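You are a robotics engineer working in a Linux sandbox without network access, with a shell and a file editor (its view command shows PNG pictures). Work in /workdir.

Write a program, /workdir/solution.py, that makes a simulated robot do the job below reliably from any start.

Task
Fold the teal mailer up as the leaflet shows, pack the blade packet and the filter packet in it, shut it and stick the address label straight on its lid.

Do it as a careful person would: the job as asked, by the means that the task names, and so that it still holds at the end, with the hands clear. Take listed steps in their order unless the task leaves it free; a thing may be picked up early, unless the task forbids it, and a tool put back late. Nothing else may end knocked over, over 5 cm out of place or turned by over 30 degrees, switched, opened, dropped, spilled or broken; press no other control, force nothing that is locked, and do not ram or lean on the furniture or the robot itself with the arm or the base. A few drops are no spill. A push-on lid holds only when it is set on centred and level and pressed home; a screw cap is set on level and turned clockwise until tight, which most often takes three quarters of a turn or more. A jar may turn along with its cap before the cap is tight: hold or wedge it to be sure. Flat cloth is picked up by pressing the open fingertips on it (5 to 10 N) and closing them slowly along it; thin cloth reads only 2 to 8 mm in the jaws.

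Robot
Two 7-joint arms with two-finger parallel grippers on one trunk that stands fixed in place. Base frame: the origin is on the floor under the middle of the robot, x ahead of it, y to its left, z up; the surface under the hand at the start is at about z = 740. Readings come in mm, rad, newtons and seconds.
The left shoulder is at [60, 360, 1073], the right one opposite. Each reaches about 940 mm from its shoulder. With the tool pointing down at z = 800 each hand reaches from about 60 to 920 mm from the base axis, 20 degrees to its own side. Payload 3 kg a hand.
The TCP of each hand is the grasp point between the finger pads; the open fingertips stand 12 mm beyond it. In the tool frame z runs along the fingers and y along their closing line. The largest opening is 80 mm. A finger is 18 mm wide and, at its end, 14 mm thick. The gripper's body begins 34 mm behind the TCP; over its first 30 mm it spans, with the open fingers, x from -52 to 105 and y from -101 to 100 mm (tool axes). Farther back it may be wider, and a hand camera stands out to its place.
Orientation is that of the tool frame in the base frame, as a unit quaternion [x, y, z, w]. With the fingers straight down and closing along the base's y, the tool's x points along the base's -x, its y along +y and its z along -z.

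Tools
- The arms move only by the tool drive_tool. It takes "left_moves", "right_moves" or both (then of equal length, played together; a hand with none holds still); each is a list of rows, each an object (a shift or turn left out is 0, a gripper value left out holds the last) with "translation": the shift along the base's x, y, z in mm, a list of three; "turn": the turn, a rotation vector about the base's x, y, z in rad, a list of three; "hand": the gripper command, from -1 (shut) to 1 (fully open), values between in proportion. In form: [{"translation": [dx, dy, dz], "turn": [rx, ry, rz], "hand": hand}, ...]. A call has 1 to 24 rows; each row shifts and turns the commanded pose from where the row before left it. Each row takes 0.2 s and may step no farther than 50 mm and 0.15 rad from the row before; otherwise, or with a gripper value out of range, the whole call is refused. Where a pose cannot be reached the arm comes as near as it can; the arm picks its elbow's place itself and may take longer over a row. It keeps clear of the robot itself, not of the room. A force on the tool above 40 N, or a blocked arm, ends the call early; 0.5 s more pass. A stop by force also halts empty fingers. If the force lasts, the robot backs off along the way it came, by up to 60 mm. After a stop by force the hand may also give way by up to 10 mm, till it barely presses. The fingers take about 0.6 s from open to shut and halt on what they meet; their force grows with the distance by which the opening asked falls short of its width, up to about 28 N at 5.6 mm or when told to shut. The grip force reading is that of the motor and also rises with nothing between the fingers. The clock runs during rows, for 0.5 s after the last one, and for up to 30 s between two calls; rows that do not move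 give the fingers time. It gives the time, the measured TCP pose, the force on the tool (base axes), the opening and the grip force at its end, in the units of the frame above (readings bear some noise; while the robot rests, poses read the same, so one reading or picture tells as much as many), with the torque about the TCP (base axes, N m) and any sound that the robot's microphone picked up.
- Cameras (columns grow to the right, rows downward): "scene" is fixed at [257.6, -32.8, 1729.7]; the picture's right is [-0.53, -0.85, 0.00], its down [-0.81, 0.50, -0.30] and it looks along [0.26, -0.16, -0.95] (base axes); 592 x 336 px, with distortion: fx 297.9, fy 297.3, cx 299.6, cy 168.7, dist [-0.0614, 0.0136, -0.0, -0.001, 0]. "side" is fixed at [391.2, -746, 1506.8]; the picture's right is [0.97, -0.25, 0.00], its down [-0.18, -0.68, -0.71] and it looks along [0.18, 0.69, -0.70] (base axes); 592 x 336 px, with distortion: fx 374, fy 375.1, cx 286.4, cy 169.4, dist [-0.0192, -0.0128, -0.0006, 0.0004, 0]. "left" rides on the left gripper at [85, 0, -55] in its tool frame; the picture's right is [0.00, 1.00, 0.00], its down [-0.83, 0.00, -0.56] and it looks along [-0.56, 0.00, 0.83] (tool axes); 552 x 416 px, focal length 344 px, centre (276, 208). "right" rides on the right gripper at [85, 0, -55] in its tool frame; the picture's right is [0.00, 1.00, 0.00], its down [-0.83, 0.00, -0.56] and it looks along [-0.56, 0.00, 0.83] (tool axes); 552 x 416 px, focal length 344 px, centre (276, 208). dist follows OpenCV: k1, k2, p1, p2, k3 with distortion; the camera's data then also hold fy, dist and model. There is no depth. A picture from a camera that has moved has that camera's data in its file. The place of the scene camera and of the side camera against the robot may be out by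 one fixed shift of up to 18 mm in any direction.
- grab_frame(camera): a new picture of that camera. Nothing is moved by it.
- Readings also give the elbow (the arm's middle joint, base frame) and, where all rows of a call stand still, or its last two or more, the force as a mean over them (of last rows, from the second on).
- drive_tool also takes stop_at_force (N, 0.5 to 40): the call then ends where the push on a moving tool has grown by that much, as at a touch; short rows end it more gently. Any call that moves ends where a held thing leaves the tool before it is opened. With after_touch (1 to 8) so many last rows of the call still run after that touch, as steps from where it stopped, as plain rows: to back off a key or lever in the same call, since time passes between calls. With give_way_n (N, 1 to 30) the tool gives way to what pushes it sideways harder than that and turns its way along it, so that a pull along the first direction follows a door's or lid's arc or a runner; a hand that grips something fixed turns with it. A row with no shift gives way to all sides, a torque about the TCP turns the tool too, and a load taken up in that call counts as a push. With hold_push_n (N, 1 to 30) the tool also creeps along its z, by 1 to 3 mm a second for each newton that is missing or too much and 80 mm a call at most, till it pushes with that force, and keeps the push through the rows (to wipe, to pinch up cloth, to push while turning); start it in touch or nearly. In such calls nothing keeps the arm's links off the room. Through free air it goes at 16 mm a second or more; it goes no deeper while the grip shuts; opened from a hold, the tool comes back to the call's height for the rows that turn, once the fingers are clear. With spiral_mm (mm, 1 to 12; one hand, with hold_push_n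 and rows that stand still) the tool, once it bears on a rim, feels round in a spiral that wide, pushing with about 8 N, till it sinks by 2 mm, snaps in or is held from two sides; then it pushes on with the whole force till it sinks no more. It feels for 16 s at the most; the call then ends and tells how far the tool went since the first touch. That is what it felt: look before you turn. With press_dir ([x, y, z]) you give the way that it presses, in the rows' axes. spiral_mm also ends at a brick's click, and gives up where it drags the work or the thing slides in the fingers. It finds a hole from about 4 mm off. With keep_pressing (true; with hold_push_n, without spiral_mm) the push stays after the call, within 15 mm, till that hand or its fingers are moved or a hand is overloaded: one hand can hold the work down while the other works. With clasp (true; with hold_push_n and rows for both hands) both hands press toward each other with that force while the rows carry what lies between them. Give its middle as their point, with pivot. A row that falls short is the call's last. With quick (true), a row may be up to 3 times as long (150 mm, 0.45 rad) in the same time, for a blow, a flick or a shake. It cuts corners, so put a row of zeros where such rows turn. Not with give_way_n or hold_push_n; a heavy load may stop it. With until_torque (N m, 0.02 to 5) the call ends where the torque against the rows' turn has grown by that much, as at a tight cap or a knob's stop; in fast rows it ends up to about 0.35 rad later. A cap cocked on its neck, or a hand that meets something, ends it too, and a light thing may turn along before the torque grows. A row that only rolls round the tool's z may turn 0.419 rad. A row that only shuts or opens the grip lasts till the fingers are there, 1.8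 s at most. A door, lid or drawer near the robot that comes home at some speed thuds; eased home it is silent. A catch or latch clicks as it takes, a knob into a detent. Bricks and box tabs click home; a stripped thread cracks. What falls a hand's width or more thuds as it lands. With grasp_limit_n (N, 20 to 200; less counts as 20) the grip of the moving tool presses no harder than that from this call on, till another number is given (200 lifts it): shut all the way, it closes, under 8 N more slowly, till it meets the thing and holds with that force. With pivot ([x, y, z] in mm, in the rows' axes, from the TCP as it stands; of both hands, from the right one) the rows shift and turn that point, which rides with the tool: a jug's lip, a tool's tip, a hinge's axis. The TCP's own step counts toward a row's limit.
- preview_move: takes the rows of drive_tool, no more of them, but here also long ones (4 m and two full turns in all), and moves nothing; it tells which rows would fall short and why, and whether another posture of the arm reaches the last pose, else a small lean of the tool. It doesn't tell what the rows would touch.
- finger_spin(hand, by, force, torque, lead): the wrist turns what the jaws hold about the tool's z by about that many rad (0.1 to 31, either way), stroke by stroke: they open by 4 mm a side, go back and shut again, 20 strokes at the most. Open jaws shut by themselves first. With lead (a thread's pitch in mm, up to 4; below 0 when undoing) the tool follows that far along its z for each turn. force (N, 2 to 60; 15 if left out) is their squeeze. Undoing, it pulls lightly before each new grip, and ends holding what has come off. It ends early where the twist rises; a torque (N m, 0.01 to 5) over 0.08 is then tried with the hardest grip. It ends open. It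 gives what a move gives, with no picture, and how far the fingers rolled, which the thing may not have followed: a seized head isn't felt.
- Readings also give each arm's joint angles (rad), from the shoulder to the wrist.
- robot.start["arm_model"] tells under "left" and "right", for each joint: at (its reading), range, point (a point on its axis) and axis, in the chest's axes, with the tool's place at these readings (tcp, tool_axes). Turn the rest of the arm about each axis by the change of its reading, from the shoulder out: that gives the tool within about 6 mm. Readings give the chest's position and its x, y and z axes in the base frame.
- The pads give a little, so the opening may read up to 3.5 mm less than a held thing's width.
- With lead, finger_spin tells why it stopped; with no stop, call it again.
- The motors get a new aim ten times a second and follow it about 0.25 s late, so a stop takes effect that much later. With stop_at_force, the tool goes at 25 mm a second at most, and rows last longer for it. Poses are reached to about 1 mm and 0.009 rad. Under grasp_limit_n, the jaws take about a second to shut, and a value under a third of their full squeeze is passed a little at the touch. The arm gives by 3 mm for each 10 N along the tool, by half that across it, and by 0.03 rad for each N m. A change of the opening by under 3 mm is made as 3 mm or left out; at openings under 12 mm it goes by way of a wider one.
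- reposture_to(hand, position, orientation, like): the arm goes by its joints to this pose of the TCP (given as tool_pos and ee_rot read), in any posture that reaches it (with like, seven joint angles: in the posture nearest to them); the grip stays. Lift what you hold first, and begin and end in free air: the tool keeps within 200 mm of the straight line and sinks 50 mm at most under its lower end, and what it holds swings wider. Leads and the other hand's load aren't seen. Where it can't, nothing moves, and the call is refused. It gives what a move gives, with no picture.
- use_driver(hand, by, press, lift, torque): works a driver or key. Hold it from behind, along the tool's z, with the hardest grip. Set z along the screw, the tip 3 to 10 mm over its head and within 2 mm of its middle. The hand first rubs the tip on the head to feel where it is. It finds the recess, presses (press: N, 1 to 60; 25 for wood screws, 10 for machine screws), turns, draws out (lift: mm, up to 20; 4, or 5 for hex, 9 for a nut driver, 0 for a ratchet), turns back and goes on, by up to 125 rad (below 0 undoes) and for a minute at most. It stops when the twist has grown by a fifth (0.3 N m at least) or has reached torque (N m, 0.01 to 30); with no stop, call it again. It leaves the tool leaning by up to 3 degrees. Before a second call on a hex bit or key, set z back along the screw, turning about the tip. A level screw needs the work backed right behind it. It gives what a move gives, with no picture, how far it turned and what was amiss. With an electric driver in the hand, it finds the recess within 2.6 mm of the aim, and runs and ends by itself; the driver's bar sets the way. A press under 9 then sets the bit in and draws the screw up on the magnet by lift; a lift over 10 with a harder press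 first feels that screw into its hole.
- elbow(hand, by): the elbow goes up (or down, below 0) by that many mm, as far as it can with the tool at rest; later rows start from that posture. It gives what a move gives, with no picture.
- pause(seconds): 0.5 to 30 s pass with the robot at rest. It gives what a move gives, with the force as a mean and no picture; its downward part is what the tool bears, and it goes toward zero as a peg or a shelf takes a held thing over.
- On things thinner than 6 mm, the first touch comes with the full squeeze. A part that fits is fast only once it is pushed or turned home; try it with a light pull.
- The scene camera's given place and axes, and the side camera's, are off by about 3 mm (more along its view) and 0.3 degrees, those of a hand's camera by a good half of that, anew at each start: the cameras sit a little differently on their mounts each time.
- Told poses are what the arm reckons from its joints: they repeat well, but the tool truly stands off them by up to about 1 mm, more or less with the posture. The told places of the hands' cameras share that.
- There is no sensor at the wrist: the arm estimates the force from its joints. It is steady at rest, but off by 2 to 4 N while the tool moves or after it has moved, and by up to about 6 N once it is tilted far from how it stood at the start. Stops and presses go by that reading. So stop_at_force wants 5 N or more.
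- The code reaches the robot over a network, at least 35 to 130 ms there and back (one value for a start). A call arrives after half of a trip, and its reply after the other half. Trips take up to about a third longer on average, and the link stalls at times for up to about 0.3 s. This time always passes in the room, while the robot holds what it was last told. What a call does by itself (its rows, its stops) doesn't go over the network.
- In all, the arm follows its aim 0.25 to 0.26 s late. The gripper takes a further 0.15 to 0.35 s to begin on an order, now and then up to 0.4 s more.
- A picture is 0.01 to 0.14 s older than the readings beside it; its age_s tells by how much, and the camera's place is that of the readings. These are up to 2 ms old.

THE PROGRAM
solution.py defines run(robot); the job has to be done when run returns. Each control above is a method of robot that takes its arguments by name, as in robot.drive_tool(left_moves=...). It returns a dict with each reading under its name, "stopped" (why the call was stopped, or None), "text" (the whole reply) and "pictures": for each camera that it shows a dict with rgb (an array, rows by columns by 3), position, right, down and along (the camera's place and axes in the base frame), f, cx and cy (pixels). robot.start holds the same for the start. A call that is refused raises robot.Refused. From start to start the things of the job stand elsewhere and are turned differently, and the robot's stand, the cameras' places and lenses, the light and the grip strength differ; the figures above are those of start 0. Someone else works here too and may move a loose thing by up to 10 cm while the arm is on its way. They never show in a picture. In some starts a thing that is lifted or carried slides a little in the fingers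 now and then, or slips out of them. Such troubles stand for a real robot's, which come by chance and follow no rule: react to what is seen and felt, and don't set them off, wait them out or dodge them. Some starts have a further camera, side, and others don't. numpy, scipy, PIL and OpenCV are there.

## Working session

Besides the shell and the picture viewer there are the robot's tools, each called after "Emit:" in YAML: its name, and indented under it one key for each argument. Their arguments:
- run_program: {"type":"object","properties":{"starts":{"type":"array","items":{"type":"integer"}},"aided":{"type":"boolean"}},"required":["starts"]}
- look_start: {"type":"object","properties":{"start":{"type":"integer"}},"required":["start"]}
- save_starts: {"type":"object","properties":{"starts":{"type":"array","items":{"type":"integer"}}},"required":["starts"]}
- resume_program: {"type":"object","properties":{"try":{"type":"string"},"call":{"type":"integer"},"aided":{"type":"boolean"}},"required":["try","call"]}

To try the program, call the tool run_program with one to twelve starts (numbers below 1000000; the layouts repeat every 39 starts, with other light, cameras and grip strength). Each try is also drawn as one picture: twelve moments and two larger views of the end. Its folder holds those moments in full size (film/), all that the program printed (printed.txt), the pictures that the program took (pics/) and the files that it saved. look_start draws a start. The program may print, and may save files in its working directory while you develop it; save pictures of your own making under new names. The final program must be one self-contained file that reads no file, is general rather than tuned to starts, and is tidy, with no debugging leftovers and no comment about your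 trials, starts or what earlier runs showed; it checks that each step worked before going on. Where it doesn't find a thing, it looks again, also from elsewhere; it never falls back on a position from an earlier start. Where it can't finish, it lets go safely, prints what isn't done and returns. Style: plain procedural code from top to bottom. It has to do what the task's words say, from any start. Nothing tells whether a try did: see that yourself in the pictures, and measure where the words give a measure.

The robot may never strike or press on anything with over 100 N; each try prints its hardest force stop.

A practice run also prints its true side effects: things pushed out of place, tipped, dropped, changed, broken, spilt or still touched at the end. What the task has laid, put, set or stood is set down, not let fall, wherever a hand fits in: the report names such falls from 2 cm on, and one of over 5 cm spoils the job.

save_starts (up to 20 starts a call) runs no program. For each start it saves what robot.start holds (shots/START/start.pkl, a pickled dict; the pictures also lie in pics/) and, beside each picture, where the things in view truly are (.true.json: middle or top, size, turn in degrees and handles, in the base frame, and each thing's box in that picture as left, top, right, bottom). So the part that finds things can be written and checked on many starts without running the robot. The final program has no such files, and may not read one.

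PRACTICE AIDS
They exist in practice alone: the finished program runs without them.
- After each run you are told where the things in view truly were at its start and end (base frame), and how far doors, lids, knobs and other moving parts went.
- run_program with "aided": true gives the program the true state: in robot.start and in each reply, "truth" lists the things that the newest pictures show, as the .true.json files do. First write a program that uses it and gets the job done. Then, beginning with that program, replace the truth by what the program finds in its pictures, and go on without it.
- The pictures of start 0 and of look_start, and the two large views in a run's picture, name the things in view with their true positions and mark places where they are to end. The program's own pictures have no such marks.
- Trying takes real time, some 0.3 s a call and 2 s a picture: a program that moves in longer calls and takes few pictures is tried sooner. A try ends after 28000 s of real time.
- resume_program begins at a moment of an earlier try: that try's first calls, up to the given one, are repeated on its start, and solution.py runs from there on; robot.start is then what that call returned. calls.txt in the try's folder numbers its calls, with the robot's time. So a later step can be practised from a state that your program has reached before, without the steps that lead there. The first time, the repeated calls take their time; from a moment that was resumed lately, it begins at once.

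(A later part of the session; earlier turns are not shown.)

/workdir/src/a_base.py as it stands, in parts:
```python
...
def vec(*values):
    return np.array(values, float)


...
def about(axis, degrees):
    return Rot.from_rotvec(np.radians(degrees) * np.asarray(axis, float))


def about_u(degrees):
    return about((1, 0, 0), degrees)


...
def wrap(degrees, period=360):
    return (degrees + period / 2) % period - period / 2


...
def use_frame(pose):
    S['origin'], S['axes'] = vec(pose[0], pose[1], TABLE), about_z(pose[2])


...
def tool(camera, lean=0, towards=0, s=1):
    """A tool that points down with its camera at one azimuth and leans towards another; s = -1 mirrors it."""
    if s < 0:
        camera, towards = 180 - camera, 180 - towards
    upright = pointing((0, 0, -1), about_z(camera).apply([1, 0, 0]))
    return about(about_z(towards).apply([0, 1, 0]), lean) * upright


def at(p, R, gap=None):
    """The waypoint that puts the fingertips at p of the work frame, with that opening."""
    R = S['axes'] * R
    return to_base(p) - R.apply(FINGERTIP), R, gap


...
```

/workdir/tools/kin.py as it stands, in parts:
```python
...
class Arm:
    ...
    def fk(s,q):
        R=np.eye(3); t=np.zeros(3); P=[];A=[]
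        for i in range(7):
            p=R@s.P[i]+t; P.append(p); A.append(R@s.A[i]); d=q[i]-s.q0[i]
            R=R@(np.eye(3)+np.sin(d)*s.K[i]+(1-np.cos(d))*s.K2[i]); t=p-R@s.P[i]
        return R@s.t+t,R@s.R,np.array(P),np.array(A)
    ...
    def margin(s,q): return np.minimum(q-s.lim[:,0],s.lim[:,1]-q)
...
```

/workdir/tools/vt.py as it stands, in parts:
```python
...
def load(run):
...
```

```bash
cd /workdir; awk '$1>=48 && $1<=90' runs/059_start126/log.txt | cut -c1-330; echo; awk '$1>=72 && $1<=110' runs/059_start81/log.txt | cut -c1-330
```

```text
49 80s from_any/attempt:321 | l(-160 125 220) F(-2 -1 1) g79.9 q-0.4,0.4,1.0,2.0,-0.4,0.9,-1.0 | box(0 1) y-100 z1 t0 |  
50 82s from_any/attempt:321 | r(160 125 220) F(-0 -1 -0) g79.9 q0.3,-0.1,0.0,2.4,0.0,0.8,-1.1 | box(0 1) y-100 z1 t0 |  
51 84s bring/push_flat:1060 | l(-132 125 110) F(0 -2 0) g0.0 q-0.2,0.6,0.8,2.0,-0.6,0.8,-0.8 | r(133 125 110) F(-1 0 -2) g0.0 q0.3,0.2,0.1,2.4,-0.0,0.5,-1.0 | box(0 1) y-100 z1 t0 |  
54 87s bring/push_flat:1062 | l(-132 125 3) F(-1 -1 2) g0.0 q-0.1,0.8,0.6,2.0,-0.8,0.6,-0.7 | r(133 125 2) F(-1 1 0) g0.0 q0.3,0.5,0.0,2.4,-0.1,0.3,-1.0 | box(0 1) y-100 z1 t0 |  
55 88s push_flat/skim:1029 | l(-132 124 1) F(-0 -1 2) g0.0 q-0.1,0.8,0.6,2.0,-0.8,0.6,-0.7 | r(132 125 1) F(-0 -0 -1) g0.0 q0.3,0.5,0.0,2.4,-0.1,0.2,-1.0 | box(0 1) y-100 z1 t0 |  stopped in row 3 (right hand): the force on the tool passed its limit at 40 N (the readings are from after the stop); the commanded pose is now the me
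56 89s fold_mailer/withdraw:376 | r(133 125 80) F(-0 -0 -1) g0.0 q0.3,0.3,0.1,2.4,-0.0,0.4,-1.0 | box(0 1) y-100 z1 t0 |  
57 90s withdraw/rise:315 | r(133 125 199) F(0 1 -2) g0.0 q0.2,-0.0,0.1,2.4,0.0,0.7,-1.1 | box(0 1) y-100 z1 t0 |  
58 92s fold_mailer/withdraw:376 | l(-133 124 81) F(-0 -1 0) g0.0 q-0.2,0.6,0.7,2.0,-0.7,0.7,-0.8 | box(0 1) y-100 z1 t0 |  
59 93s withdraw/rise:315 | l(-133 125 200) F(-1 -1 1) g0.0 q-0.3,0.4,0.9,2.0,-0.4,0.9,-0.9 | box(0 1) y-100 z1 t0 |  
60 96s from_any/attempt:321 | l(-236 1 310) F(0 0 0) g0.0 q-0.2,-0.4,0.6,2.4,0.2,1.0,-1.4 | box(0 1) y-100 z1 t0 |  
61 97s from_any/attempt:321 | r(236 88 310) F(-0 1 -1) g0.0 q-0.4,-0.5,0.5,2.5,0.3,1.1,-1.6 | box(0 1) y-100 z1 t0 |  
62 100s attempt/views_from_both_sides:773 | l(-236 2 310) F(0 -0 1) g79.9 q-0.2,-0.4,0.6,2.4,0.2,1.0,-1.4 | r(236 88 310) F(-0 1 -0) g79.9 q-0.4,-0.5,0.5,2.5,0.3,1.1,-1.6 | box(0 1) y-100 z1 t0 |  
65 103s from_any/attempt:321 | l(-160 125 220) F(1 -1 1) g79.9 q-0.4,0.4,1.0,2.0,-0.4,0.9,-1.0 | box(0 1) y-100 z1 t0 |  
66 105s from_any/attempt:321 | r(160 126 220) F(-0 1 -0) g79.9 q0.2,-0.1,0.1,2.4,0.0,0.8,-1.1 | box(0 1) y-100 z1 t0 |  
67 107s bring/push_flat:1060 | l(-132 124 110) F(-0 -2 1) g0.0 q-0.2,0.6,0.8,2.0,-0.6,0.8,-0.8 | r(133 125 110) F(-1 -0 -1) g0.0 q0.3,0.2,0.1,2.4,-0.0,0.5,-1.0 | box(0 1) y-100 z1 t0 |  
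70 110s bring/push_flat:1062 | l(-132 125 3) F(-2 -1 1) g0.0 q-0.1,0.8,0.6,2.0,-0.8,0.6,-0.7 | r(132 125 3) F(0 1 -0) g0.0 q0.3,0.5,0.0,2.4,-0.0,0.3,-1.0 | box(0 1) y-100 z1 t0 |  
71 111s push_flat/skim:1029 | l(-132 125 0) F(0 -1 0) g0.0 q-0.1,0.8,0.6,2.0,-0.8,0.6,-0.7 | r(132 124 0) F(-0 0 0) g0.0 q0.3,0.5,0.0,2.4,-0.0,0.2,-1.0 | box(0 1) y-100 z1 t0 |  stopped in row 3 (right hand): the force on the tool passed its limit at 40 N (the readings are from after the stop); the commanded pose is now the meas
72 112s fold_mailer/withdraw:376 | l(-132 125 81) F(-2 -1 0) g0.0 q-0.2,0.6,0.7,2.0,-0.7,0.7,-0.8 | box(0 1) y-100 z1 t0 |  
73 114s withdraw/rise:315 | l(-131 125 200) F(-0 -0 0) g0.0 q-0.3,0.4,0.9,2.0,-0.5,0.9,-0.9 | box(-0 1) y-100 z1 t0 |  
74 115s fold_mailer/withdraw:376 | r(132 124 80) F(-1 -0 -2) g0.0 q0.3,0.3,0.0,2.4,-0.0,0.4,-1.0 | box(0 1) y-100 z1 t0 |  
75 116s withdraw/rise:315 | r(132 124 200) F(-0 1 -1) g0.0 q0.3,-0.0,0.1,2.4,0.0,0.7,-1.1 | box(0 1) y-100 z1 t0 |  
76 118s from_any/attempt:321 | l(-236 1 310) F(-0 -0 -1) g0.0 q-0.2,-0.4,0.6,2.4,0.2,1.0,-1.4 | box(-0 1) y-100 z1 t0 |  
77 120s from_any/attempt:321 | r(236 88 310) F(-0 0 -1) g0.0 q-0.4,-0.5,0.5,2.5,0.3,1.1,-1.6 | box(0 1) y-100 z1 t0 |  
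78 123s attempt/views_from_both_sides:773 | l(-236 2 310) F(0 -1 2) g79.9 q-0.2,-0.4,0.6,2.4,0.2,1.0,-1.3 | r(236 88 310) F(-0 0 -1) g79.9 q-0.4,-0.5,0.5,2.5,0.3,1.1,-1.6 | box(0 1) y-100 z1 t0 |  
81 126s from_any/attempt:321 | l(-160 125 220) F(-0 -1 1) g79.9 q-0.4,0.4,1.0,2.0,-0.4,0.9,-1.0 | box(0 1) y-100 z1 t0 |  
82 128s from_any/attempt:321 | r(160 125 219) F(-1 -0 -1) g79.9 q0.2,-0.1,0.0,2.4,-0.0,0.8,-1.1 | box(0 1) y-100 z1 t0 |  
83 130s bring/push_flat:1060 | l(-132 124 110) F(-2 -1 2) g0.0 q-0.2,0.6,0.8,2.0,-0.6,0.8,-0.8 | r(132 125 110) F(0 0 0) g0.0 q0.3,0.2,0.1,2.4,-0.0,0.5,-1.0 | box(0 1) y-100 z1 t0 |  
86 133s bring/push_flat:1062 | l(-132 124 2) F(0 0 1) g0.0 q-0.1,0.8,0.6,2.0,-0.8,0.6,-0.7 | r(132 125 3) F(0 0 -0) g0.0 q0.3,0.5,0.0,2.4,-0.1,0.3,-1.0 | box(0 1) y-100 z1 t0 |  
87 135s push_flat/skim:1029 | l(-132 124 0) F(-1 -2 6) g0.0 q-0.1,0.8,0.6,2.0,-0.8,0.6,-0.7 | r(132 125 0) F(1 -1 5) g0.0 q0.3,0.5,0.0,2.4,-0.1,0.3,-1.0 | box(0 1) y-100 z1 t0 |  
88 136s push_flat/skim:1033 | l(-132 124 3) F(-2 -1 -1) g0.0 q-0.1,0.8,0.6,2.0,-0.8,0.6,-0.7 | r(132 125 2) F(0 -1 -1) g0.0 q0.3,0.5,0.0,2.4,-0.1,0.3,-1.0 | box(0 1) y-100 z1 t0 |  
89 136s push_flat/skim:1034 | l(-132 124 2) F(-2 -1 -0) g0.0 q-0.1,0.8,0.6,2.0,-0.8,0.6,-0.7 | r(132 125 2) F(0 -1 -1) g0.0 q0.3,0.5,0.0,2.4,-0.1,0.3,-1.0 | box(0 1) y-100 z1 t0 |  
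90 138s bring/push_flat:1064 | l(-122 121 2) F(-1 -1 -0) g0.0 q-0.1,0.8,0.6,2.0,-0.8,0.6,-0.7 | r(123 121 2) F(1 -0 -0) g0.0 q0.3,0.5,0.0,2.4,-0.1,0.3,-1.0 | box(0 1) y-100 z1 t0 |  

72 113s fold_at_edge/hold_down:359 | r(11 28 31) F(-0 -1 2) g79.9 q-0.1,1.0,0.6,1.6,-0.2,1.4,0.6 | box(0 -1) y-91 z2 t0 |  
73 114s fold_at_edge/hold_down:360 | r(12 28 11) F(-0 -0 2) g79.9 q-0.0,1.0,0.6,1.5,-0.2,1.4,0.6 | box(0 -1) y-91 z2 t0 |  
74 116s hold_down/press:288 | r(12 28 9) F(5 -6 22) g79.6 q-0.0,1.0,0.6,1.5,-0.2,1.4,0.6 | box(0 -1) y-91 z1 t0 |  
75 119s fold_mailer/fold_at_edge:1163 | l(-31 -110 -18) F(-1 1 -0) g0.0 q1.1,0.6,-0.1,2.3,-1.9,0.6,-0.3 | r(12 28 9) F(5 -7 26) g79.6 q-0.0,1.0,0.6,1.5,-0.2,1.4,0.6 | box(0 -1) y-91 z1 t0 |  
76 120s fold_at_edge/sweep:1157 | l(-32 -108 -18) F(-1 1 -0) g0.0 q1.1,0.6,-0.1,2.3,-1.9,0.6,-0.3 | r(11 29 9) F(-0 -0 4) g79.9 q-0.0,1.0,0.6,1.5,-0.2,1.4,0.6 | box(-0 1) y-91 z1 t0 |  stopped in row 3 (right hand): the force on the tool passed its limit at 40 N (the readings are from after the stop); the commanded pose is now t
77 121s withdraw/grip:305 | r(11 29 9) F(0 0 4) g79.9 q-0.0,1.0,0.6,1.5,-0.2,1.4,0.6 | box(-0 1) y-91 z1 t0 |  
78 123s fold_mailer/withdraw:376 | r(12 83 68) F(-1 -2 -0) g79.9 q0.0,1.1,0.6,1.3,-0.2,1.6,0.6 | box(-0 0) y-91 z2 t0 |  
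79 124s withdraw/rise:315 | r(12 83 199) F(-0 -1 0) g79.9 q-0.0,0.9,0.7,1.3,-0.1,1.8,0.6 | box(-0 1) y-91 z2 t0 |  
80 126s fold_mailer/withdraw:376 | l(-32 -163 39) F(-2 2 0) g0.0 q1.1,0.4,-0.1,2.4,-1.7,0.6,-0.4 | box(-0 1) y-91 z2 t0 |  
81 127s withdraw/rise:315 | l(-32 -163 200) F(-1 1 0) g0.0 q1.1,-0.1,-0.0,2.6,-1.3,0.7,-1.0 | box(-0 0) y-91 z2 t0 |  
82 130s from_any/attempt:321 | l(-240 42 310) F(-0 1 0) g0.0 q-0.5,-0.1,0.8,2.2,0.1,1.0,-1.3 | box(-0 0) y-91 z2 t0 |  
83 134s from_any/attempt:321 | r(240 48 310) F(-2 -0 0) g79.9 q-0.6,-0.2,0.7,2.3,0.2,1.0,-1.6 | box(-0 1) y-91 z2 t0 |  
84 136s attempt/views_from_both_sides:773 | l(-240 42 310) F(-1 0 -0) g80.1 q-0.5,-0.1,0.8,2.2,0.1,1.0,-1.3 | r(240 49 310) F(-1 -0 0) g79.9 q-0.6,-0.2,0.7,2.3,0.2,1.0,-1.6 | box(-0 1) y-91 z2 t0 |  
87 145s from_any/attempt:321 | l(-159 126 220) F(-0 -0 1) g80.1 q-0.2,0.4,0.7,1.9,-0.3,1.0,-0.9 | box(0 -1) y-91 z2 t0 |  
88 147s from_any/attempt:321 | r(160 125 220) F(0 -1 1) g79.9 q-0.7,0.4,1.0,2.0,-0.4,0.9,-1.0 | box(0 -1) y-91 z2 t0 |  
89 148s bring/push_flat:1060 | l(-133 124 110) F(1 -0 0) g0.0 q-0.1,0.6,0.6,1.9,-0.5,0.8,-0.8 | r(133 125 111) F(-0 0 1) g0.0 q-0.5,0.6,0.8,2.0,-0.6,0.8,-0.8 | box(0 -1) y-91 z2 t0 |  
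92 152s bring/push_flat:1062 | l(-132 124 3) F(-1 1 1) g0.0 q0.0,0.8,0.5,1.8,-0.6,0.6,-0.7 | r(133 126 4) F(-0 1 2) g0.0 q-0.4,0.8,0.6,2.0,-0.8,0.6,-0.7 | box(0 -1) y-91 z2 t0 |  
93 153s push_flat/skim:1029 | l(-133 124 -0) F(0 -2 1) g3.3 q0.0,0.9,0.5,1.8,-0.6,0.6,-0.7 | r(133 125 1) F(-1 -0 1) g0.0 q-0.4,0.8,0.6,2.0,-0.8,0.6,-0.7 | box(0 -1) y-91 z2 t0 |  stopped in row 4 (left hand): the force on the tool passed its limit at 40 N (the readings are from after the stop); the commanded pose is now the mea
94 155s withdraw/grip:305 | l(-133 125 -0) F(-1 -1 0) g29.5 q0.0,0.9,0.5,1.8,-0.6,0.6,-0.7 | box(1 -3) y-91 z1 t0 |  
95 156s fold_mailer/withdraw:376 | r(133 125 81) F(1 1 -1) g0.0 q-0.5,0.7,0.8,2.0,-0.7,0.7,-0.8 | box(1 -4) y-91 z1 t0 |  
96 158s withdraw/rise:315 | r(133 125 200) F(0 -0 -1) g0.0 q-0.6,0.5,1.0,2.0,-0.5,0.9,-0.9 | box(2 -4) y-91 z1 t0 |  
97 159s fold_mailer/withdraw:376 | l(-132 125 80) F(-1 -0 -1) g30.1 q-0.1,0.7,0.6,1.9,-0.5,0.7,-0.8 | box(2 -4) y-91 z1 t0 |  
98 160s withdraw/rise:315 | l(-133 125 200) F(-0 -0 0) g30.1 q-0.1,0.5,0.7,1.8,-0.4,0.9,-0.9 | box(2 -4) y-91 z1 t0 |  
99 162s from_any/attempt:321 | l(-240 42 311) F(0 1 0) g30.1 q-0.4,-0.1,0.7,2.2,0.1,1.0,-1.3 | box(2 -4) y-91 z1 t0 |  
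100 164s from_any/attempt:321 | r(240 48 310) F(1 0 -1) g0.0 q-0.7,-0.2,0.8,2.3,0.2,1.0,-1.6 | box(2 -4) y-91 z1 t0 |  
101 166s attempt/views_from_both_sides:773 | l(-240 42 310) F(0 1 0) g79.9 q-0.4,-0.1,0.7,2.2,0.1,1.0,-1.3 | r(240 49 310) F(1 1 -1) g79.9 q-0.7,-0.2,0.8,2.3,0.2,1.0,-1.6 | box(2 -4) y-91 z1 t0 |  
104 171s from_any/attempt:321 | l(-92 -185 201) F(-1 1 0) g79.9 q1.2,-0.3,-0.1,2.8,-1.4,0.7,-0.9 | box(0 -1) y-91 z1 t0 |  
105 172s fold_at_edge/arrive:334 | l(-32 -186 61) F(-3 1 1) g0.0 q1.2,0.3,-0.0,2.5,-1.6,0.7,-0.5 | box(0 -1) y-91 z1 t0 |  
106 176s from_any/attempt:321 | r(73 28 200) F(0 0 0) g79.9 q-0.2,0.6,0.7,1.7,-0.1,1.6,0.5 | box(0 -1) y-91 z1 t0 |  
107 177s hold_down/arrive:334 | r(11 29 100) F(-0 -1 3) g79.9 q-0.1,0.9,0.7,1.6,-0.1,1.5,0.6 | box(0 -1) y-91 z1 t0 |  
108 178s fold_at_edge/hold_down:359 | r(11 28 31) F(-0 -1 0) g79.9 q-0.1,1.0,0.6,1.6,-0.2,1.4,0.6 | box(0 -1) y-91 z1 t0 |  
109 180s fold_at_edge/hold_down:360 | r(12 28 11) F(1 -1 1) g79.9 q-0.0,1.0,0.6,1.5,-0.2,1.4,0.6 | box(0 -1) y-91 z1 t0 |  
110 182s hold_down/press:288 | r(12 29 9) F(4 -6 23) g79.9 q-0.0,1.0,0.6,1.5,-0.2,1.4,0.6 | box(0 -1) y-91 z1 t0 |  
```

```bash
cd /workdir; ls shots | tr '\n' ' '; cat > /tmp/lab.py <<'E'
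import pickle,json,glob,numpy as np
m=pickle.load(open('shots/0/start.pkl','rb')); print(np.round(m['arm_model']['right']['range'],2).tolist())
out={}
for k in range(39):
    T={}
    for f in glob.glob(f'shots/{k}/pics/*.true.json')+glob.glob(f'shots/{k}/*.true.json'):
        j=json.load(open(f)); j=j if isinstance(j,list) else j.get('things',j)
        for t in j: T[t['name']]=t
    t=T.get('address label'); s=pickle.load(open(f'shots/{k}/start.pkl','rb'))
    out[k]=(*t['centre'][:2],t['yaw']) if t else None
    print(k,out[k],end=' | ')
pickle.dump(out,open('/tmp/labs.pkl','wb'))
E
python /tmp/lab.py; cat tools/post.py | head -60; grep -h "peel_label" runs/05[79]*/log.txt | cut -c1-120 | awk 'NR%6==1' | head -20
```

```text
0 1 10 11 12 13 14 15 16 17 18 19 2 20 21 22 23 24 25 26 27 28 29 3 30 31 32 33 34 35 36 37 38 4 5 6 7 8 9 [[-2.86, 2.86], [-1.73, 1.73], [-2.86, 2.86], [0.1, 3.04], [-2.86, 2.86], [-0.58, 3.12], [-3.65, 2.08]]
0 (644.0, -459.0, -93.0) | 1 (674.0, -301.0, -92.0) | 2 (794.0, -359.0, -73.0) | 3 (623.0, -409.0, -62.0) | 4 (603.0, -460.0, -69.0) | 5 (639.0, -369.0, -85.0) | 6 (610.0, -366.0, -86.0) | 7 (589.0, -449.0, -64.0) | 8 (546.0, -449.0, -92.0) | 9 (580.0, -327.0, -100.0) | 10 (644.0, -366.0, -69.0) | 11 (681.0, -314.0, -114.0) | 12 (720.0, -355.0, -81.0) | 13 (772.0, -424.0, -116.0) | 14 (556.0, -402.0, -95.0) | 15 (736.0, -312.0, -100.0) | 16 (609.0, -414.0, -80.0) | 17 (675.0, -330.0, -61.0) | 18 (693.0, -324.0, -94.0) | 19 (700.0, -352.0, -98.0) | 20 (685.0, -400.0, -108.0) | 21 (600.0, -378.0, -93.0) | 22 (725.0, -316.0, -62.0) | 23 (696.0, -330.0, -90.0) | 24 (644.0, -334.0, -117.0) | 25 (758.0, -436.0, -58.0) | 26 (570.0, -335.0, -83.0) | 27 (676.0, -344.0, -109.0) | 28 (558.0, -330.0, -114.0) | 29 (458.0, -462.0, -66.0) | 30 (651.0, -228.0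, -112.0) | 31 (614.0, -404.0, -94.0) | 32 (722.0, -279.0, -65.0) | 33 (640.0, -256.0, -54.0) | 34 (656.0, -359.0, -112.0) | 35 (574.0, -268.0, -89.0) | 36 (549.0, -392.0, -101.0) | 37 (761.0, -477.0, -78.0) | 38 (655.0, -330.0, -88.0) | "best swivels for logged two-hand paths"
import sys; sys.path.insert(0,'/workdir/tools')
from sim import *
import sim as _s
_c=Sim.check
def check(s,hs):
    s.path=getattr(s,'path',[]); s.path.append({h:(s.cmd[h][0].copy(),s.cmd[h][1].as_matrix(),s.q[h][6]) for h in H}); _c(s,hs)
Sim.check=check
def ik3(a,p,Rt,q,q3,it=40):
    q=q.copy(); q[2]=q3; I=[0,1,3,4,5,6]
    for k in range(it):
        t,R,P,A=a.fk(q); e=np.r_[(p-t)/300,Rot.from_matrix(Rt@R.T).as_rotvec()]
        if np.abs(e).max()<1e-3: break
        J=np.r_[np.cross(A,t-P).T/300,A.T][:,I]; dq=J.T@np.linalg.solve(J@J.T+1e-3*np.eye(6),e); q[I]+=dq*min(1,0.4/np.abs(dq).max())
    return q,(a.margin(q).min() if np.abs(e).max()<1e-2 else -9)
def table(rb,path,d=(0,0,0),n=10,Q=(-0.8,-0.4,0,0.4,0.8,1.2),tag=''):
    path=[path[i] for i in np.linspace(0,len(path)-1,n).astype(int)]; sol={}
    for h in H:
        for q3 in Q:
            q=np.array([0.5-q3,0.6,q3,2.1,0,0.6,path[0][h][2]]); qs=[];mg=9
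            for w in path: q,m=ik3(rb.arm[h],w[h][0]+d,w[h][1],q,q3); qs.append(q); mg=min(mg,m)
            sol[h,q3]=qs,mg
    print(tag,d,'rows left q3, cols right q3'); print('        '+' '.join('%4.1f(%4.1f)'%(b,sol['right',b][1]) for b in Q))
    for a in Q: print('%4.1f(%4.1f)'%(a,sol['left',a][1]),' '.join('%10d'%min(apart(rb.arm['left'],x,rb.arm['right'],y)[0] for x,y in zip(sol['left',a][0],sol['right',b][0])) for b in Q))
def follow(a,path,h,q,d):
    qs=[];mg=9;err=0
    for w in path: q,e=a.ik(w[h][0]+d,w[h][1],q,it=12); qs.append(q); mg=min(mg,a.margin(q).min()); err=max(err,e)
    return qs,(mg if err<3 else -err)
def search(rb,path,h,qo=None,D=((0,0,0),),n=24,tag='',top=6):
    path=[path[i] for i in np.unique(np.linspace(0,len(path)-1,n).astype(int))]; a=rb.arm[h]; out=[]; seen=[]; o=[x for x in H if x!=h][0]
    for q3 in(-0.9,-0.4,0.1,0.6,1.0,1.4):
        for q5 in(-1.8,0,1.8):
            for q7 in(-2.6,-0.8,1.0):
                q,m=ik3(a,*path[0][h][:2],np.array([0.5-q3,0.6,q3,2.1,q5,0.6,q7]),q3)
                if m<0.05 or any(np.abs(q-x).max()<0.2 for x in seen): continue
                seen.append(q); res=[]
                for d in D:
                    d=np.array(d,float); qs,mg=follow(a,path,h,a.ik(path[0][h][0]+d,path[0][h][1],q,it=30)[0],d); cl=999
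                    if qo is not None:
                        po,_=follow(rb.arm[o],path,o,rb.arm[o].ik(path[0][o][0]+d,path[0][o][1],np.array(qo,float),it=30)[0],d)
                        cl=min((apart(a,x,rb.arm[o],y)[0]) for x,y in zip(qs,po))
                    res.append((round(mg,2),cl))
                out.append((min(min(m/0.3,c/60) for m,c in res),q.round(1).tolist(),res))
    print(tag,h)
    for x in sorted(out,reverse=True)[:top]: print('   %.2f'%x[0],x[1],[(float(a),int(b)) for a,b in x[2]])
476 1021s lay_label/peel_label:1544 | r(-0 -50 91) F(1 1 -0) g23.8 q0.4,0.3,0.0,2.5,-1.9,0.9,0.8 | box(-230 -42) y86 z1 
482 1034s lay_label/peel_label:1549 | r(-0 -10 200) F(-2 2 -2) g0.3 q0.3,0.0,0.0,2.5,-1.7,0.8,0.4 | box(-230 -42) y86 z1
487 1012s lay_label/peel_label:1548 | r(0 -11 124) F(-1 1 0) g0.5 q0.0,0.2,0.1,2.6,-2.0,0.7,0.7 | box(-359 -56) y86 z1 t
480 997s lay_label/peel_label:1603 | r(0 -10 124) F(-1 1 1) g0.7 q0.5,0.2,-0.3,2.5,-1.7,0.8,0.6 | box(-266 -153) y86 z1 
503 1013s lay_label/peel_label:1599 | r(15 -32 186) F(-1 -1 1) g23.7 q0.6,-0.8,-1.4,2.9,-2.9,0.4,0.1 | box(-359 233) y87
474 969s lay_label/peel_label:1603 | r(-0 -11 124) F(2 2 -2) g0.4 q0.5,0.4,-0.3,2.2,-1.7,0.7,0.5 | box(-254 -151) y86 z1
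448 938s lay_label/peel_label:1603 | r(-1 -9 125) F(-3 0 3) g0.4 q0.2,0.7,-0.2,1.7,-2.2,0.3,0.6 | box(-381 -158) y86 z1 
500 1020s lay_label/peel_label:1600 | r(0 -50 90) F(1 -1 -0) g24.2 q1.4,-1.3,-1.9,2.5,-2.9,0.8,-0.3 | box(-366 95) y86 z
465 970s lay_label/peel_label:1600 | r(0 -50 91) F(-2 1 -3) g23.8 q1.4,-1.1,-1.9,2.6,-2.9,0.8,-0.1 | box(-418 85) y86 z1
```

```bash
cd /workdir; cat > /tmp/lab2.py <<'E'
import sys,pickle; sys.path.insert(0,'tools')
from kin import *
exec(open('src/a_base.py').read())
m=pickle.load(open('shots/0/start.pkl','rb')); a=Arm(m['arm_model']['right'])
def ik3(p,Rt,q,it=40):
    q=q.copy(); I=[0,1,3,4,5,6]
    for k in range(it):
        t,R,P,A=a.fk(q); e=np.r_[(p-t)/300,Rot.from_matrix(Rt@R.T).as_rotvec()]
        if np.abs(e).max()<1e-3: break
        J=np.r_[np.cross(A,t-P).T/300,A.T][:,I]; dq=J.T@np.linalg.solve(J@J.T+1e-3*np.eye(6),e); q[I]+=dq*min(1,0.4/np.abs(dq).max())
    q[4]=wrap(q[4],2*np.pi); q[6]=wrap(q[6]+0.8,2*np.pi)-0.8
    return q,(a.margin(q).min() if np.abs(e).max()<1e-2 else -9)
L=pickle.load(open('/tmp/labs.pkl','rb'))
if __name__=='__main__':
  for k in (3,4,29,7,33,25,13,8,28):
    use_frame(L[k]); print(k,L[k])
    for skew in (-75,-60,-45,-30,0,30,45,60):
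        R=about(about_u(-40).apply([0,0,1]),skew)*tool(0,50,-90); p,Rb,_=at(vec(0,-50,75),R); s=''
        for q3 in (-0.6,0,0.6):
            best=max((ik3(p,Rb.as_matrix(),np.array([-q3,0.5,q3,2.3,q5,q6,q7])) for q5,q6 in((-2.1,.6),(2.1,.6),(0,-.3),(0,.5)) for q7 in(0.9,-1.5)),key=lambda x:x[1])
            s+=' %5.2f %-34s'%(best[1],','.join('%.1f'%x for x in best[0]))
        print('  %4d'%skew,np.round(Rb.apply([0,0,1]),1),s)
E
OMP_NUM_THREADS=1 python /tmp/lab2.py
```

```text
3 (623.0, -409.0, -62.0)
   -75 [ 0.6 -0.8 -0.2]   0.65 0.8,0.7,-0.6,2.4,-1.9,1.0,0.8       0.63 0.2,0.5,0.0,2.4,-2.0,1.3,0.7        0.59 -0.5,0.7,0.6,2.4,-2.2,1.6,0.6     
   -60 [ 0.7 -0.6 -0.3]   0.58 0.7,0.5,-0.6,2.5,-2.3,0.9,1.0       0.52 0.1,0.4,0.0,2.5,-2.3,1.1,0.8        0.42 -0.6,0.5,0.6,2.5,-2.4,1.3,0.6     
   -45 [ 0.8 -0.4 -0.5]   0.17 0.6,0.5,-0.6,2.5,-2.7,0.7,1.2       0.18 -0.1,0.4,0.0,2.5,-2.7,0.8,0.9       0.15 -0.7,0.4,0.6,2.5,-2.7,1.0,0.7     
   -30 [ 0.8 -0.1 -0.6]  -0.24 0.5,0.4,-0.6,2.5,3.1,0.6,1.5       -0.25 -0.1,0.3,0.0,2.5,-3.1,0.6,1.2      -0.18 -0.8,0.4,0.6,2.5,-3.0,0.7,0.9     
     0 [ 0.7  0.4 -0.6]  -0.06 0.4,0.4,-0.6,2.4,2.1,0.8,2.1        0.06 -0.2,0.4,0.0,2.4,2.1,0.6,2.0        0.22 -0.8,0.4,0.6,2.4,2.1,0.4,1.9      
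    30 [ 0.4  0.8 -0.6]  -0.19 0.2,0.6,-0.6,2.2,1.5,1.3,-3.8      -0.15 -0.4,0.5,0.0,2.2,1.3,1.0,-3.8      -0.05 -1.0,0.6,0.6,2.2,1.1,0.8,-3.7     
    45 [ 0.1  0.9 -0.5]  -0.13 0.1,0.7,-0.6,2.0,1.4,1.6,-3.8      -0.04 -0.5,0.6,0.0,2.0,1.1,1.3,-3.7       0.13 -1.0,0.7,0.6,2.1,0.8,1.0,-3.5     
    60 [-0.1  0.9 -0.3]  -0.09 0.0,0.9,-0.6,1.8,1.3,1.9,-3.7       0.04 -0.5,0.8,0.0,1.8,0.9,1.6,-3.6       0.25 -1.0,0.9,0.6,1.8,0.6,1.3,-3.4     
4 (603.0, -460.0, -69.0)
   -75 [ 0.5 -0.8 -0.2]   0.63 0.8,0.7,-0.6,2.4,-1.8,1.0,0.8       0.60 0.1,0.5,0.0,2.4,-2.0,1.3,0.7        0.57 -0.5,0.6,0.6,2.5,-2.2,1.6,0.6     
   -60 [ 0.7 -0.7 -0.3]   0.55 0.6,0.5,-0.6,2.5,-2.2,0.9,1.0       0.51 -0.0,0.4,0.0,2.5,-2.3,1.1,0.8       0.47 -0.7,0.5,0.6,2.6,-2.4,1.3,0.6     
   -45 [ 0.8 -0.5 -0.5]   0.22 0.5,0.4,-0.6,2.5,-2.6,0.8,1.1       0.22 -0.1,0.3,0.0,2.5,-2.6,0.9,0.9       0.19 -0.8,0.4,0.6,2.6,-2.7,1.0,0.7     
   -30 [ 0.8 -0.2 -0.6]  -0.26 0.4,0.4,-0.6,2.5,-3.1,0.6,1.4      -0.20 -0.2,0.3,0.0,2.5,-3.1,0.7,1.1      -0.15 -0.9,0.4,0.6,2.5,-3.0,0.7,0.9     
     0 [ 0.7  0.3 -0.6]  -0.03 0.3,0.4,-0.6,2.5,2.2,0.8,2.1        0.10 -0.3,0.3,0.0,2.4,2.1,0.6,2.0        0.26 -0.9,0.4,0.6,2.4,2.2,0.4,1.8      
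    30 [ 0.4  0.7 -0.6]  -0.21 0.1,0.5,-0.6,2.3,1.5,1.3,-3.9      -0.18 -0.5,0.5,0.0,2.3,1.4,1.0,-3.8      -0.09 -1.1,0.5,0.6,2.3,1.1,0.8,-3.7     
    45 [ 0.3  0.9 -0.5]  -0.14 -0.0,0.7,-0.6,2.1,1.4,1.6,-3.8     -0.06 -0.6,0.6,0.0,2.1,1.1,1.3,-3.7       0.10 -1.1,0.7,0.6,2.1,0.8,1.0,-3.6     
    60 [ 0.   0.9 -0.3]  -0.11 -0.1,0.9,-0.6,1.8,1.3,1.8,-3.8      0.01 -0.6,0.7,0.0,1.9,1.0,1.5,-3.6       0.22 -1.1,0.9,0.6,1.9,0.6,1.3,-3.4     
29 (458.0, -462.0, -66.0)
   -75 [ 0.6 -0.8 -0.2]   0.23 0.9,0.5,-0.6,2.8,-1.9,1.2,1.1       0.21 0.2,0.4,0.0,2.8,-2.0,1.4,1.0        0.18 -0.5,0.5,0.6,2.9,-2.2,1.7,0.9     
   -60 [ 0.7 -0.6 -0.3]   0.12 0.7,0.3,-0.6,2.9,-2.3,1.1,1.1       0.10 0.0,0.3,0.0,2.9,-2.4,1.3,1.0        0.08 -0.7,0.3,0.6,3.0,-2.5,1.4,0.8     
   -45 [ 0.8 -0.4 -0.5]   0.03 0.4,0.2,-0.6,3.0,-2.8,1.0,1.1       0.00 -0.2,0.1,0.0,3.0,-2.9,1.1,1.0      -0.03 -0.9,0.2,0.6,3.0,-2.9,1.1,0.9     
   -30 [ 0.8 -0.2 -0.6]  -0.11 0.3,0.1,-0.6,2.9,3.0,0.9,1.3       -0.11 -0.4,0.1,0.0,2.9,3.0,0.9,1.2       -0.10 -1.0,0.1,0.6,2.9,3.0,0.8,1.1      
     0 [ 0.7  0.3 -0.6]   0.21 0.1,0.1,-0.6,2.8,2.0,0.8,1.9        0.23 -0.6,0.1,0.0,2.8,2.0,0.8,1.8        0.24 -1.2,0.1,0.6,2.8,2.0,0.7,1.8      
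    30 [ 0.4  0.7 -0.6]  -0.15 -0.1,0.3,-0.6,2.6,1.3,1.2,2.2      -0.20 -0.7,0.3,0.0,2.6,1.2,1.1,2.3       -0.18 -1.5,0.9,0.6,2.1,-2.6,-0.8,-0.6   
    45 [ 0.2  0.9 -0.5]  -0.21 -0.1,0.5,-0.6,2.4,1.1,1.5,2.3      -0.25 -0.7,0.4,0.0,2.4,1.0,1.3,-3.9      -0.10 -1.4,0.5,0.6,2.5,0.7,1.1,-3.7     
    60 [-0.   0.9 -0.3]  -0.21 -0.1,0.7,-0.6,2.2,1.0,1.7,2.3      -0.18 -0.7,0.6,0.0,2.2,0.8,1.5,-3.8       0.05 -1.4,0.7,0.6,2.3,0.5,1.3,-3.6     
7 (589.0, -449.0, -64.0)
   -75 [ 0.6 -0.8 -0.2]   0.56 0.8,0.6,-0.6,2.5,-1.9,1.0,0.9       0.53 0.1,0.5,0.0,2.5,-2.1,1.3,0.8        0.50 -0.5,0.6,0.6,2.5,-2.3,1.6,0.6     
   -60 [ 0.7 -0.6 -0.3]   0.48 0.7,0.5,-0.6,2.6,-2.3,0.9,1.0       0.45 -0.0,0.4,0.0,2.6,-2.4,1.1,0.8       0.36 -0.7,0.5,0.6,2.6,-2.5,1.3,0.6     
   -45 [ 0.8 -0.4 -0.5]   0.09 0.5,0.4,-0.6,2.6,-2.8,0.8,1.2       0.09 -0.1,0.3,0.0,2.6,-2.8,0.9,0.9       0.07 -0.8,0.4,0.6,2.6,-2.8,1.0,0.7     
   -30 [ 0.8 -0.2 -0.6]  -0.18 0.4,0.4,-0.6,2.6,3.0,0.7,1.4       -0.22 -0.2,0.3,0.0,2.5,3.1,0.7,1.2       -0.28 -0.9,0.4,0.6,2.5,3.1,0.7,0.9      
     0 [ 0.7  0.3 -0.6]  -0.01 0.3,0.4,-0.6,2.5,2.1,0.8,2.1        0.09 -0.3,0.3,0.0,2.5,2.0,0.7,2.0        0.21 -0.9,0.4,0.6,2.4,2.0,0.5,1.9      
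    30 [ 0.4  0.7 -0.6]  -0.23 0.1,0.5,-0.6,2.3,1.5,1.3,-3.9      -0.19 -0.5,0.5,0.0,2.3,1.3,1.1,-3.8      -0.09 -1.1,0.5,0.6,2.3,1.0,0.8,-3.7     
    45 [ 0.2  0.9 -0.5]  -0.18 0.0,0.7,-0.6,2.1,1.3,1.6,-3.8      -0.08 -0.6,0.6,0.0,2.1,1.0,1.3,-3.7       0.09 -1.1,0.7,0.6,2.1,0.7,1.1,-3.6     
    60 [-0.   0.9 -0.3]  -0.15 -0.1,0.9,-0.6,1.8,1.2,1.9,-3.8     -0.01 -0.6,0.7,0.0,1.9,0.9,1.6,-3.7       0.22 -1.1,0.9,0.6,1.9,0.5,1.3,-3.4     
33 (640.0, -256.0, -54.0)
   -75 [ 0.7 -0.7 -0.2]   0.77 1.1,0.7,-0.6,2.3,-1.7,1.0,0.7       0.75 0.5,0.6,0.0,2.3,-1.9,1.3,0.6        0.72 -0.1,0.7,0.6,2.3,-2.1,1.6,0.5     
   -60 [ 0.8 -0.5 -0.3]   0.68 1.0,0.6,-0.6,2.4,-2.0,0.8,0.8       0.65 0.4,0.5,0.0,2.4,-2.1,1.1,0.7        0.59 -0.3,0.6,0.6,2.4,-2.3,1.3,0.5     
   -45 [ 0.9 -0.3 -0.5]   0.40 0.9,0.5,-0.6,2.4,-2.5,0.7,1.1       0.39 0.3,0.4,0.0,2.4,-2.5,0.8,0.8        0.35 -0.4,0.5,0.6,2.5,-2.5,1.0,0.6     
   -30 [ 0.8 -0.  -0.6]  -0.11 0.8,0.5,-0.6,2.4,-3.0,0.6,1.4      -0.02 0.2,0.4,0.0,2.4,-2.9,0.6,1.1        0.04 -0.5,0.5,0.6,2.4,-2.8,0.7,0.8     
     0 [ 0.6  0.5 -0.6]  -0.10 0.7,0.5,-0.6,2.4,2.3,0.7,2.2        0.09 0.1,0.4,0.0,2.3,2.3,0.5,2.0         0.35 -0.5,0.5,0.6,2.3,2.3,0.4,1.7      
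    30 [ 0.2  0.8 -0.6]  -0.14 0.5,0.6,-0.6,2.2,1.6,1.2,-3.8      -0.14 -0.1,0.5,0.0,2.2,1.5,1.0,-3.8      -0.08 -0.7,0.6,0.6,2.2,1.2,0.7,-3.7     
    45 [ 0.   0.9 -0.5]  -0.08 0.4,0.7,-0.6,2.0,1.5,1.5,-3.7      -0.02 -0.2,0.6,0.0,2.0,1.2,1.2,-3.7       0.12 -0.7,0.7,0.6,2.1,0.9,0.9,-3.5     
    60 [-0.2  0.9 -0.3]  -0.04 0.3,0.9,-0.6,1.8,1.4,1.8,-3.7       0.06 -0.2,0.8,0.0,1.8,1.0,1.5,-3.6       0.25 -0.7,0.9,0.6,1.9,0.7,1.2,-3.4     
25 (758.0, -436.0, -58.0)
   -75 [ 0.7 -0.7 -0.2]   0.87 0.6,0.9,-0.6,2.0,-2.0,0.8,0.7       0.68 0.0,0.7,0.0,2.0,-2.2,1.2,0.6        0.43 -0.5,0.8,0.6,2.1,-2.4,1.4,0.3     
   -60 [ 0.8 -0.5 -0.3]   0.50 0.5,0.8,-0.6,2.0,-2.4,0.6,0.9       0.42 -0.0,0.6,0.0,2.1,-2.4,0.9,0.6       0.28 -0.6,0.8,0.6,2.1,-2.6,1.1,0.4     
   -45 [ 0.8 -0.3 -0.5]  -0.00 0.5,0.7,-0.6,2.0,-2.9,0.5,1.3       0.09 -0.1,0.6,0.0,2.0,-2.8,0.6,0.8       0.10 -0.7,0.7,0.6,2.1,-2.8,0.7,0.4     
   -30 [ 0.8 -0.1 -0.6]   0.05 0.5,0.7,-0.6,2.0,2.8,0.5,1.8       -0.13 -0.2,0.6,0.0,1.9,3.0,0.4,1.3       -0.18 -0.8,0.7,0.6,1.9,-3.0,0.4,0.6     
     0 [ 0.6  0.4 -0.6]  -0.20 0.3,0.7,-0.6,2.0,1.9,0.9,-3.8      -0.14 -0.5,0.9,0.0,1.7,-1.6,-0.7,-0.8     0.17 -0.9,1.1,0.6,1.5,-2.3,-0.4,-0.4   
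    30 [ 0.3  0.8 -0.6]   0.04 0.1,0.9,-0.6,1.7,1.5,1.4,-3.6       0.10 -0.4,0.8,0.0,1.7,1.2,1.1,-3.5       0.28 -0.9,0.9,0.6,1.7,0.7,0.9,-3.4     
    45 [ 0.1  0.9 -0.5]   0.13 -0.0,1.1,-0.6,1.4,1.4,1.7,-3.5      0.21 -0.4,1.0,0.0,1.4,1.0,1.5,-3.4       0.41 -0.9,1.1,0.6,1.4,0.5,1.2,-3.2     
    60 [-0.1  0.9 -0.3]   0.28 -0.2,1.3,-0.6,0.9,1.5,2.0,-3.4      0.35 -0.4,1.2,0.0,0.9,0.9,1.8,-3.3       0.40 -0.8,1.3,0.6,1.0,0.4,1.6,-3.1     
13 (772.0, -424.0, -116.0)
   -75 [-0.2 -1.  -0.2]   0.36 0.6,1.4,-0.6,1.0,-0.6,1.6,-0.0      0.45 0.3,1.3,0.0,1.0,-1.1,1.8,0.1        0.35 -0.0,1.4,0.6,0.9,-1.6,2.1,0.1     
   -60 [-0.  -0.9 -0.3]   0.61 0.7,1.1,-0.6,1.4,-0.7,1.2,0.1       0.72 0.2,1.0,0.0,1.4,-1.2,1.5,0.2        0.61 -0.2,1.1,0.6,1.4,-1.6,1.8,0.3     
   -45 [ 0.2 -0.9 -0.5]   0.79 0.7,0.9,-0.6,1.7,-0.8,0.9,0.2       0.90 0.2,0.8,0.0,1.7,-1.3,1.2,0.3        0.79 -0.3,0.9,0.6,1.7,-1.6,1.5,0.3     
   -30 [ 0.4 -0.7 -0.6]   0.92 0.6,0.8,-0.6,1.9,-1.1,0.6,0.3       1.03 0.1,0.7,0.0,1.8,-1.5,0.9,0.4        0.92 -0.4,0.8,0.6,1.8,-1.8,1.2,0.4     
     0 [ 0.7 -0.3 -0.6]   0.47 0.5,0.8,-0.6,1.8,-2.4,0.1,1.4       0.64 -0.1,0.6,0.0,1.9,-2.2,0.4,0.9       0.61 -0.6,0.7,0.6,2.0,-2.3,0.6,0.7     
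    30 [ 0.8  0.2 -0.6]   0.07 0.5,0.7,-0.6,2.0,2.6,0.6,-3.6      -0.21 -0.2,0.8,0.0,2.1,-0.5,-0.8,-1.1     0.04 -0.7,0.8,0.6,1.9,2.8,0.3,1.7      
    45 [ 0.8  0.4 -0.5]   0.15 0.4,0.7,-0.6,2.0,2.4,1.0,-3.5      -0.08 -0.2,0.6,0.0,2.0,2.2,0.7,-3.7      -0.01 -0.9,1.1,0.6,2.0,-0.9,-0.6,-1.3   
    60 [ 0.7  0.6 -0.3]   0.18 0.3,0.8,-0.6,2.0,2.2,1.3,-3.5       0.03 -0.3,0.7,0.0,2.0,2.0,1.0,-3.6      -0.07 -0.8,0.8,0.6,1.9,1.8,0.7,-3.7     
8 (546.0, -449.0, -92.0)
   -75 [ 0.2 -1.  -0.2]   0.65 0.9,0.7,-0.6,2.4,-1.2,1.1,0.6       0.67 0.3,0.6,0.0,2.4,-1.4,1.4,0.7        0.67 -0.3,0.7,0.6,2.4,-1.6,1.8,0.7     
   -60 [ 0.4 -0.9 -0.3]   0.51 0.8,0.5,-0.6,2.5,-1.5,1.0,0.7       0.51 0.2,0.4,0.0,2.5,-1.7,1.2,0.7        0.50 -0.4,0.5,0.6,2.5,-1.8,1.5,0.7     
   -45 [ 0.5 -0.7 -0.5]   0.42 0.7,0.4,-0.6,2.6,-1.9,0.8,0.9       0.40 0.1,0.3,0.0,2.6,-2.0,1.0,0.8        0.38 -0.5,0.4,0.6,2.7,-2.1,1.2,0.7     
   -30 [ 0.6 -0.5 -0.6]   0.38 0.6,0.3,-0.6,2.7,-2.4,0.7,1.1       0.36 -0.1,0.2,0.0,2.7,-2.4,0.8,1.0       0.34 -0.7,0.3,0.6,2.7,-2.4,0.9,0.9     
     0 [ 0.8 -0.  -0.6]   0.03 0.4,0.2,-0.6,2.7,2.8,0.6,1.9       -0.01 -0.2,0.2,0.0,2.6,2.9,0.6,1.7       -0.07 -0.9,0.2,0.6,2.6,2.9,0.6,1.5      
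    30 [ 0.7  0.5 -0.6]  -0.25 0.2,0.3,-0.6,2.6,2.0,1.0,2.3       -0.19 -0.4,0.3,0.0,2.6,1.9,0.9,2.3        0.03 -1.4,0.9,0.6,2.6,-1.3,-0.5,-1.5   
    45 [ 0.6  0.7 -0.5]  -0.22 0.1,0.4,-0.6,2.5,1.7,1.3,-3.9      -0.23 -0.5,0.4,0.0,2.5,1.6,1.1,-3.9      -0.08 -1.4,1.0,0.6,2.1,-2.2,-0.7,-0.7   
    60 [ 0.4  0.9 -0.3]  -0.18 -0.0,0.6,-0.6,2.3,1.5,1.6,-3.8     -0.15 -0.6,0.5,0.0,2.4,1.3,1.3,-3.8      -0.05 -1.2,0.6,0.6,2.4,1.1,1.0,-3.7     
28 (558.0, -330.0, -114.0)
   -75 [-0.2 -1.  -0.2]   0.81 1.1,0.9,-0.6,1.9,-0.5,1.5,0.3       0.94 0.5,0.8,0.0,1.9,-0.9,1.7,0.5        0.80 -0.0,0.9,0.6,1.8,-1.1,2.0,0.7     
   -60 [-0.  -0.9 -0.3]   0.89 1.1,0.7,-0.6,2.1,-0.7,1.2,0.4       0.93 0.5,0.6,0.0,2.1,-1.0,1.5,0.6        0.96 -0.1,0.7,0.6,2.1,-1.2,1.8,0.7     
   -45 [ 0.2 -0.9 -0.5]   0.70 1.1,0.6,-0.6,2.3,-0.9,1.0,0.5       0.73 0.5,0.5,0.0,2.3,-1.2,1.2,0.7        0.75 -0.1,0.6,0.6,2.3,-1.4,1.5,0.7     
   -30 [ 0.4 -0.7 -0.6]   0.56 1.0,0.4,-0.6,2.5,-1.3,0.8,0.7       0.57 0.4,0.4,0.0,2.5,-1.4,1.0,0.8        0.58 -0.2,0.4,0.6,2.5,-1.6,1.2,0.8     
     0 [ 0.7 -0.3 -0.6]   0.46 0.8,0.3,-0.6,2.6,-2.3,0.5,1.4       0.43 0.2,0.2,0.0,2.6,-2.3,0.6,1.3        0.41 -0.4,0.3,0.6,2.6,-2.3,0.8,1.2     
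    30 [ 0.8  0.2 -0.6]  -0.13 0.7,0.3,-0.6,2.7,2.9,0.8,2.2       -0.09 0.1,0.2,0.0,2.7,3.0,0.7,2.0        -0.12 -0.6,0.3,0.6,2.7,3.0,0.7,1.8      
    45 [ 0.8  0.4 -0.5]  -0.27 0.6,0.3,-0.6,2.7,2.6,1.1,-3.9      -0.14 -0.0,0.3,0.0,2.7,2.5,1.0,2.2        0.02 -0.7,0.3,0.6,2.7,2.5,0.8,2.1      
    60 [ 0.7  0.6 -0.3]  -0.20 0.5,0.4,-0.6,2.7,2.3,1.4,-3.8      -0.23 -0.2,0.4,0.0,2.7,2.2,1.2,2.3       -0.11 -0.9,0.5,0.6,2.6,2.1,1.0,2.2      
```

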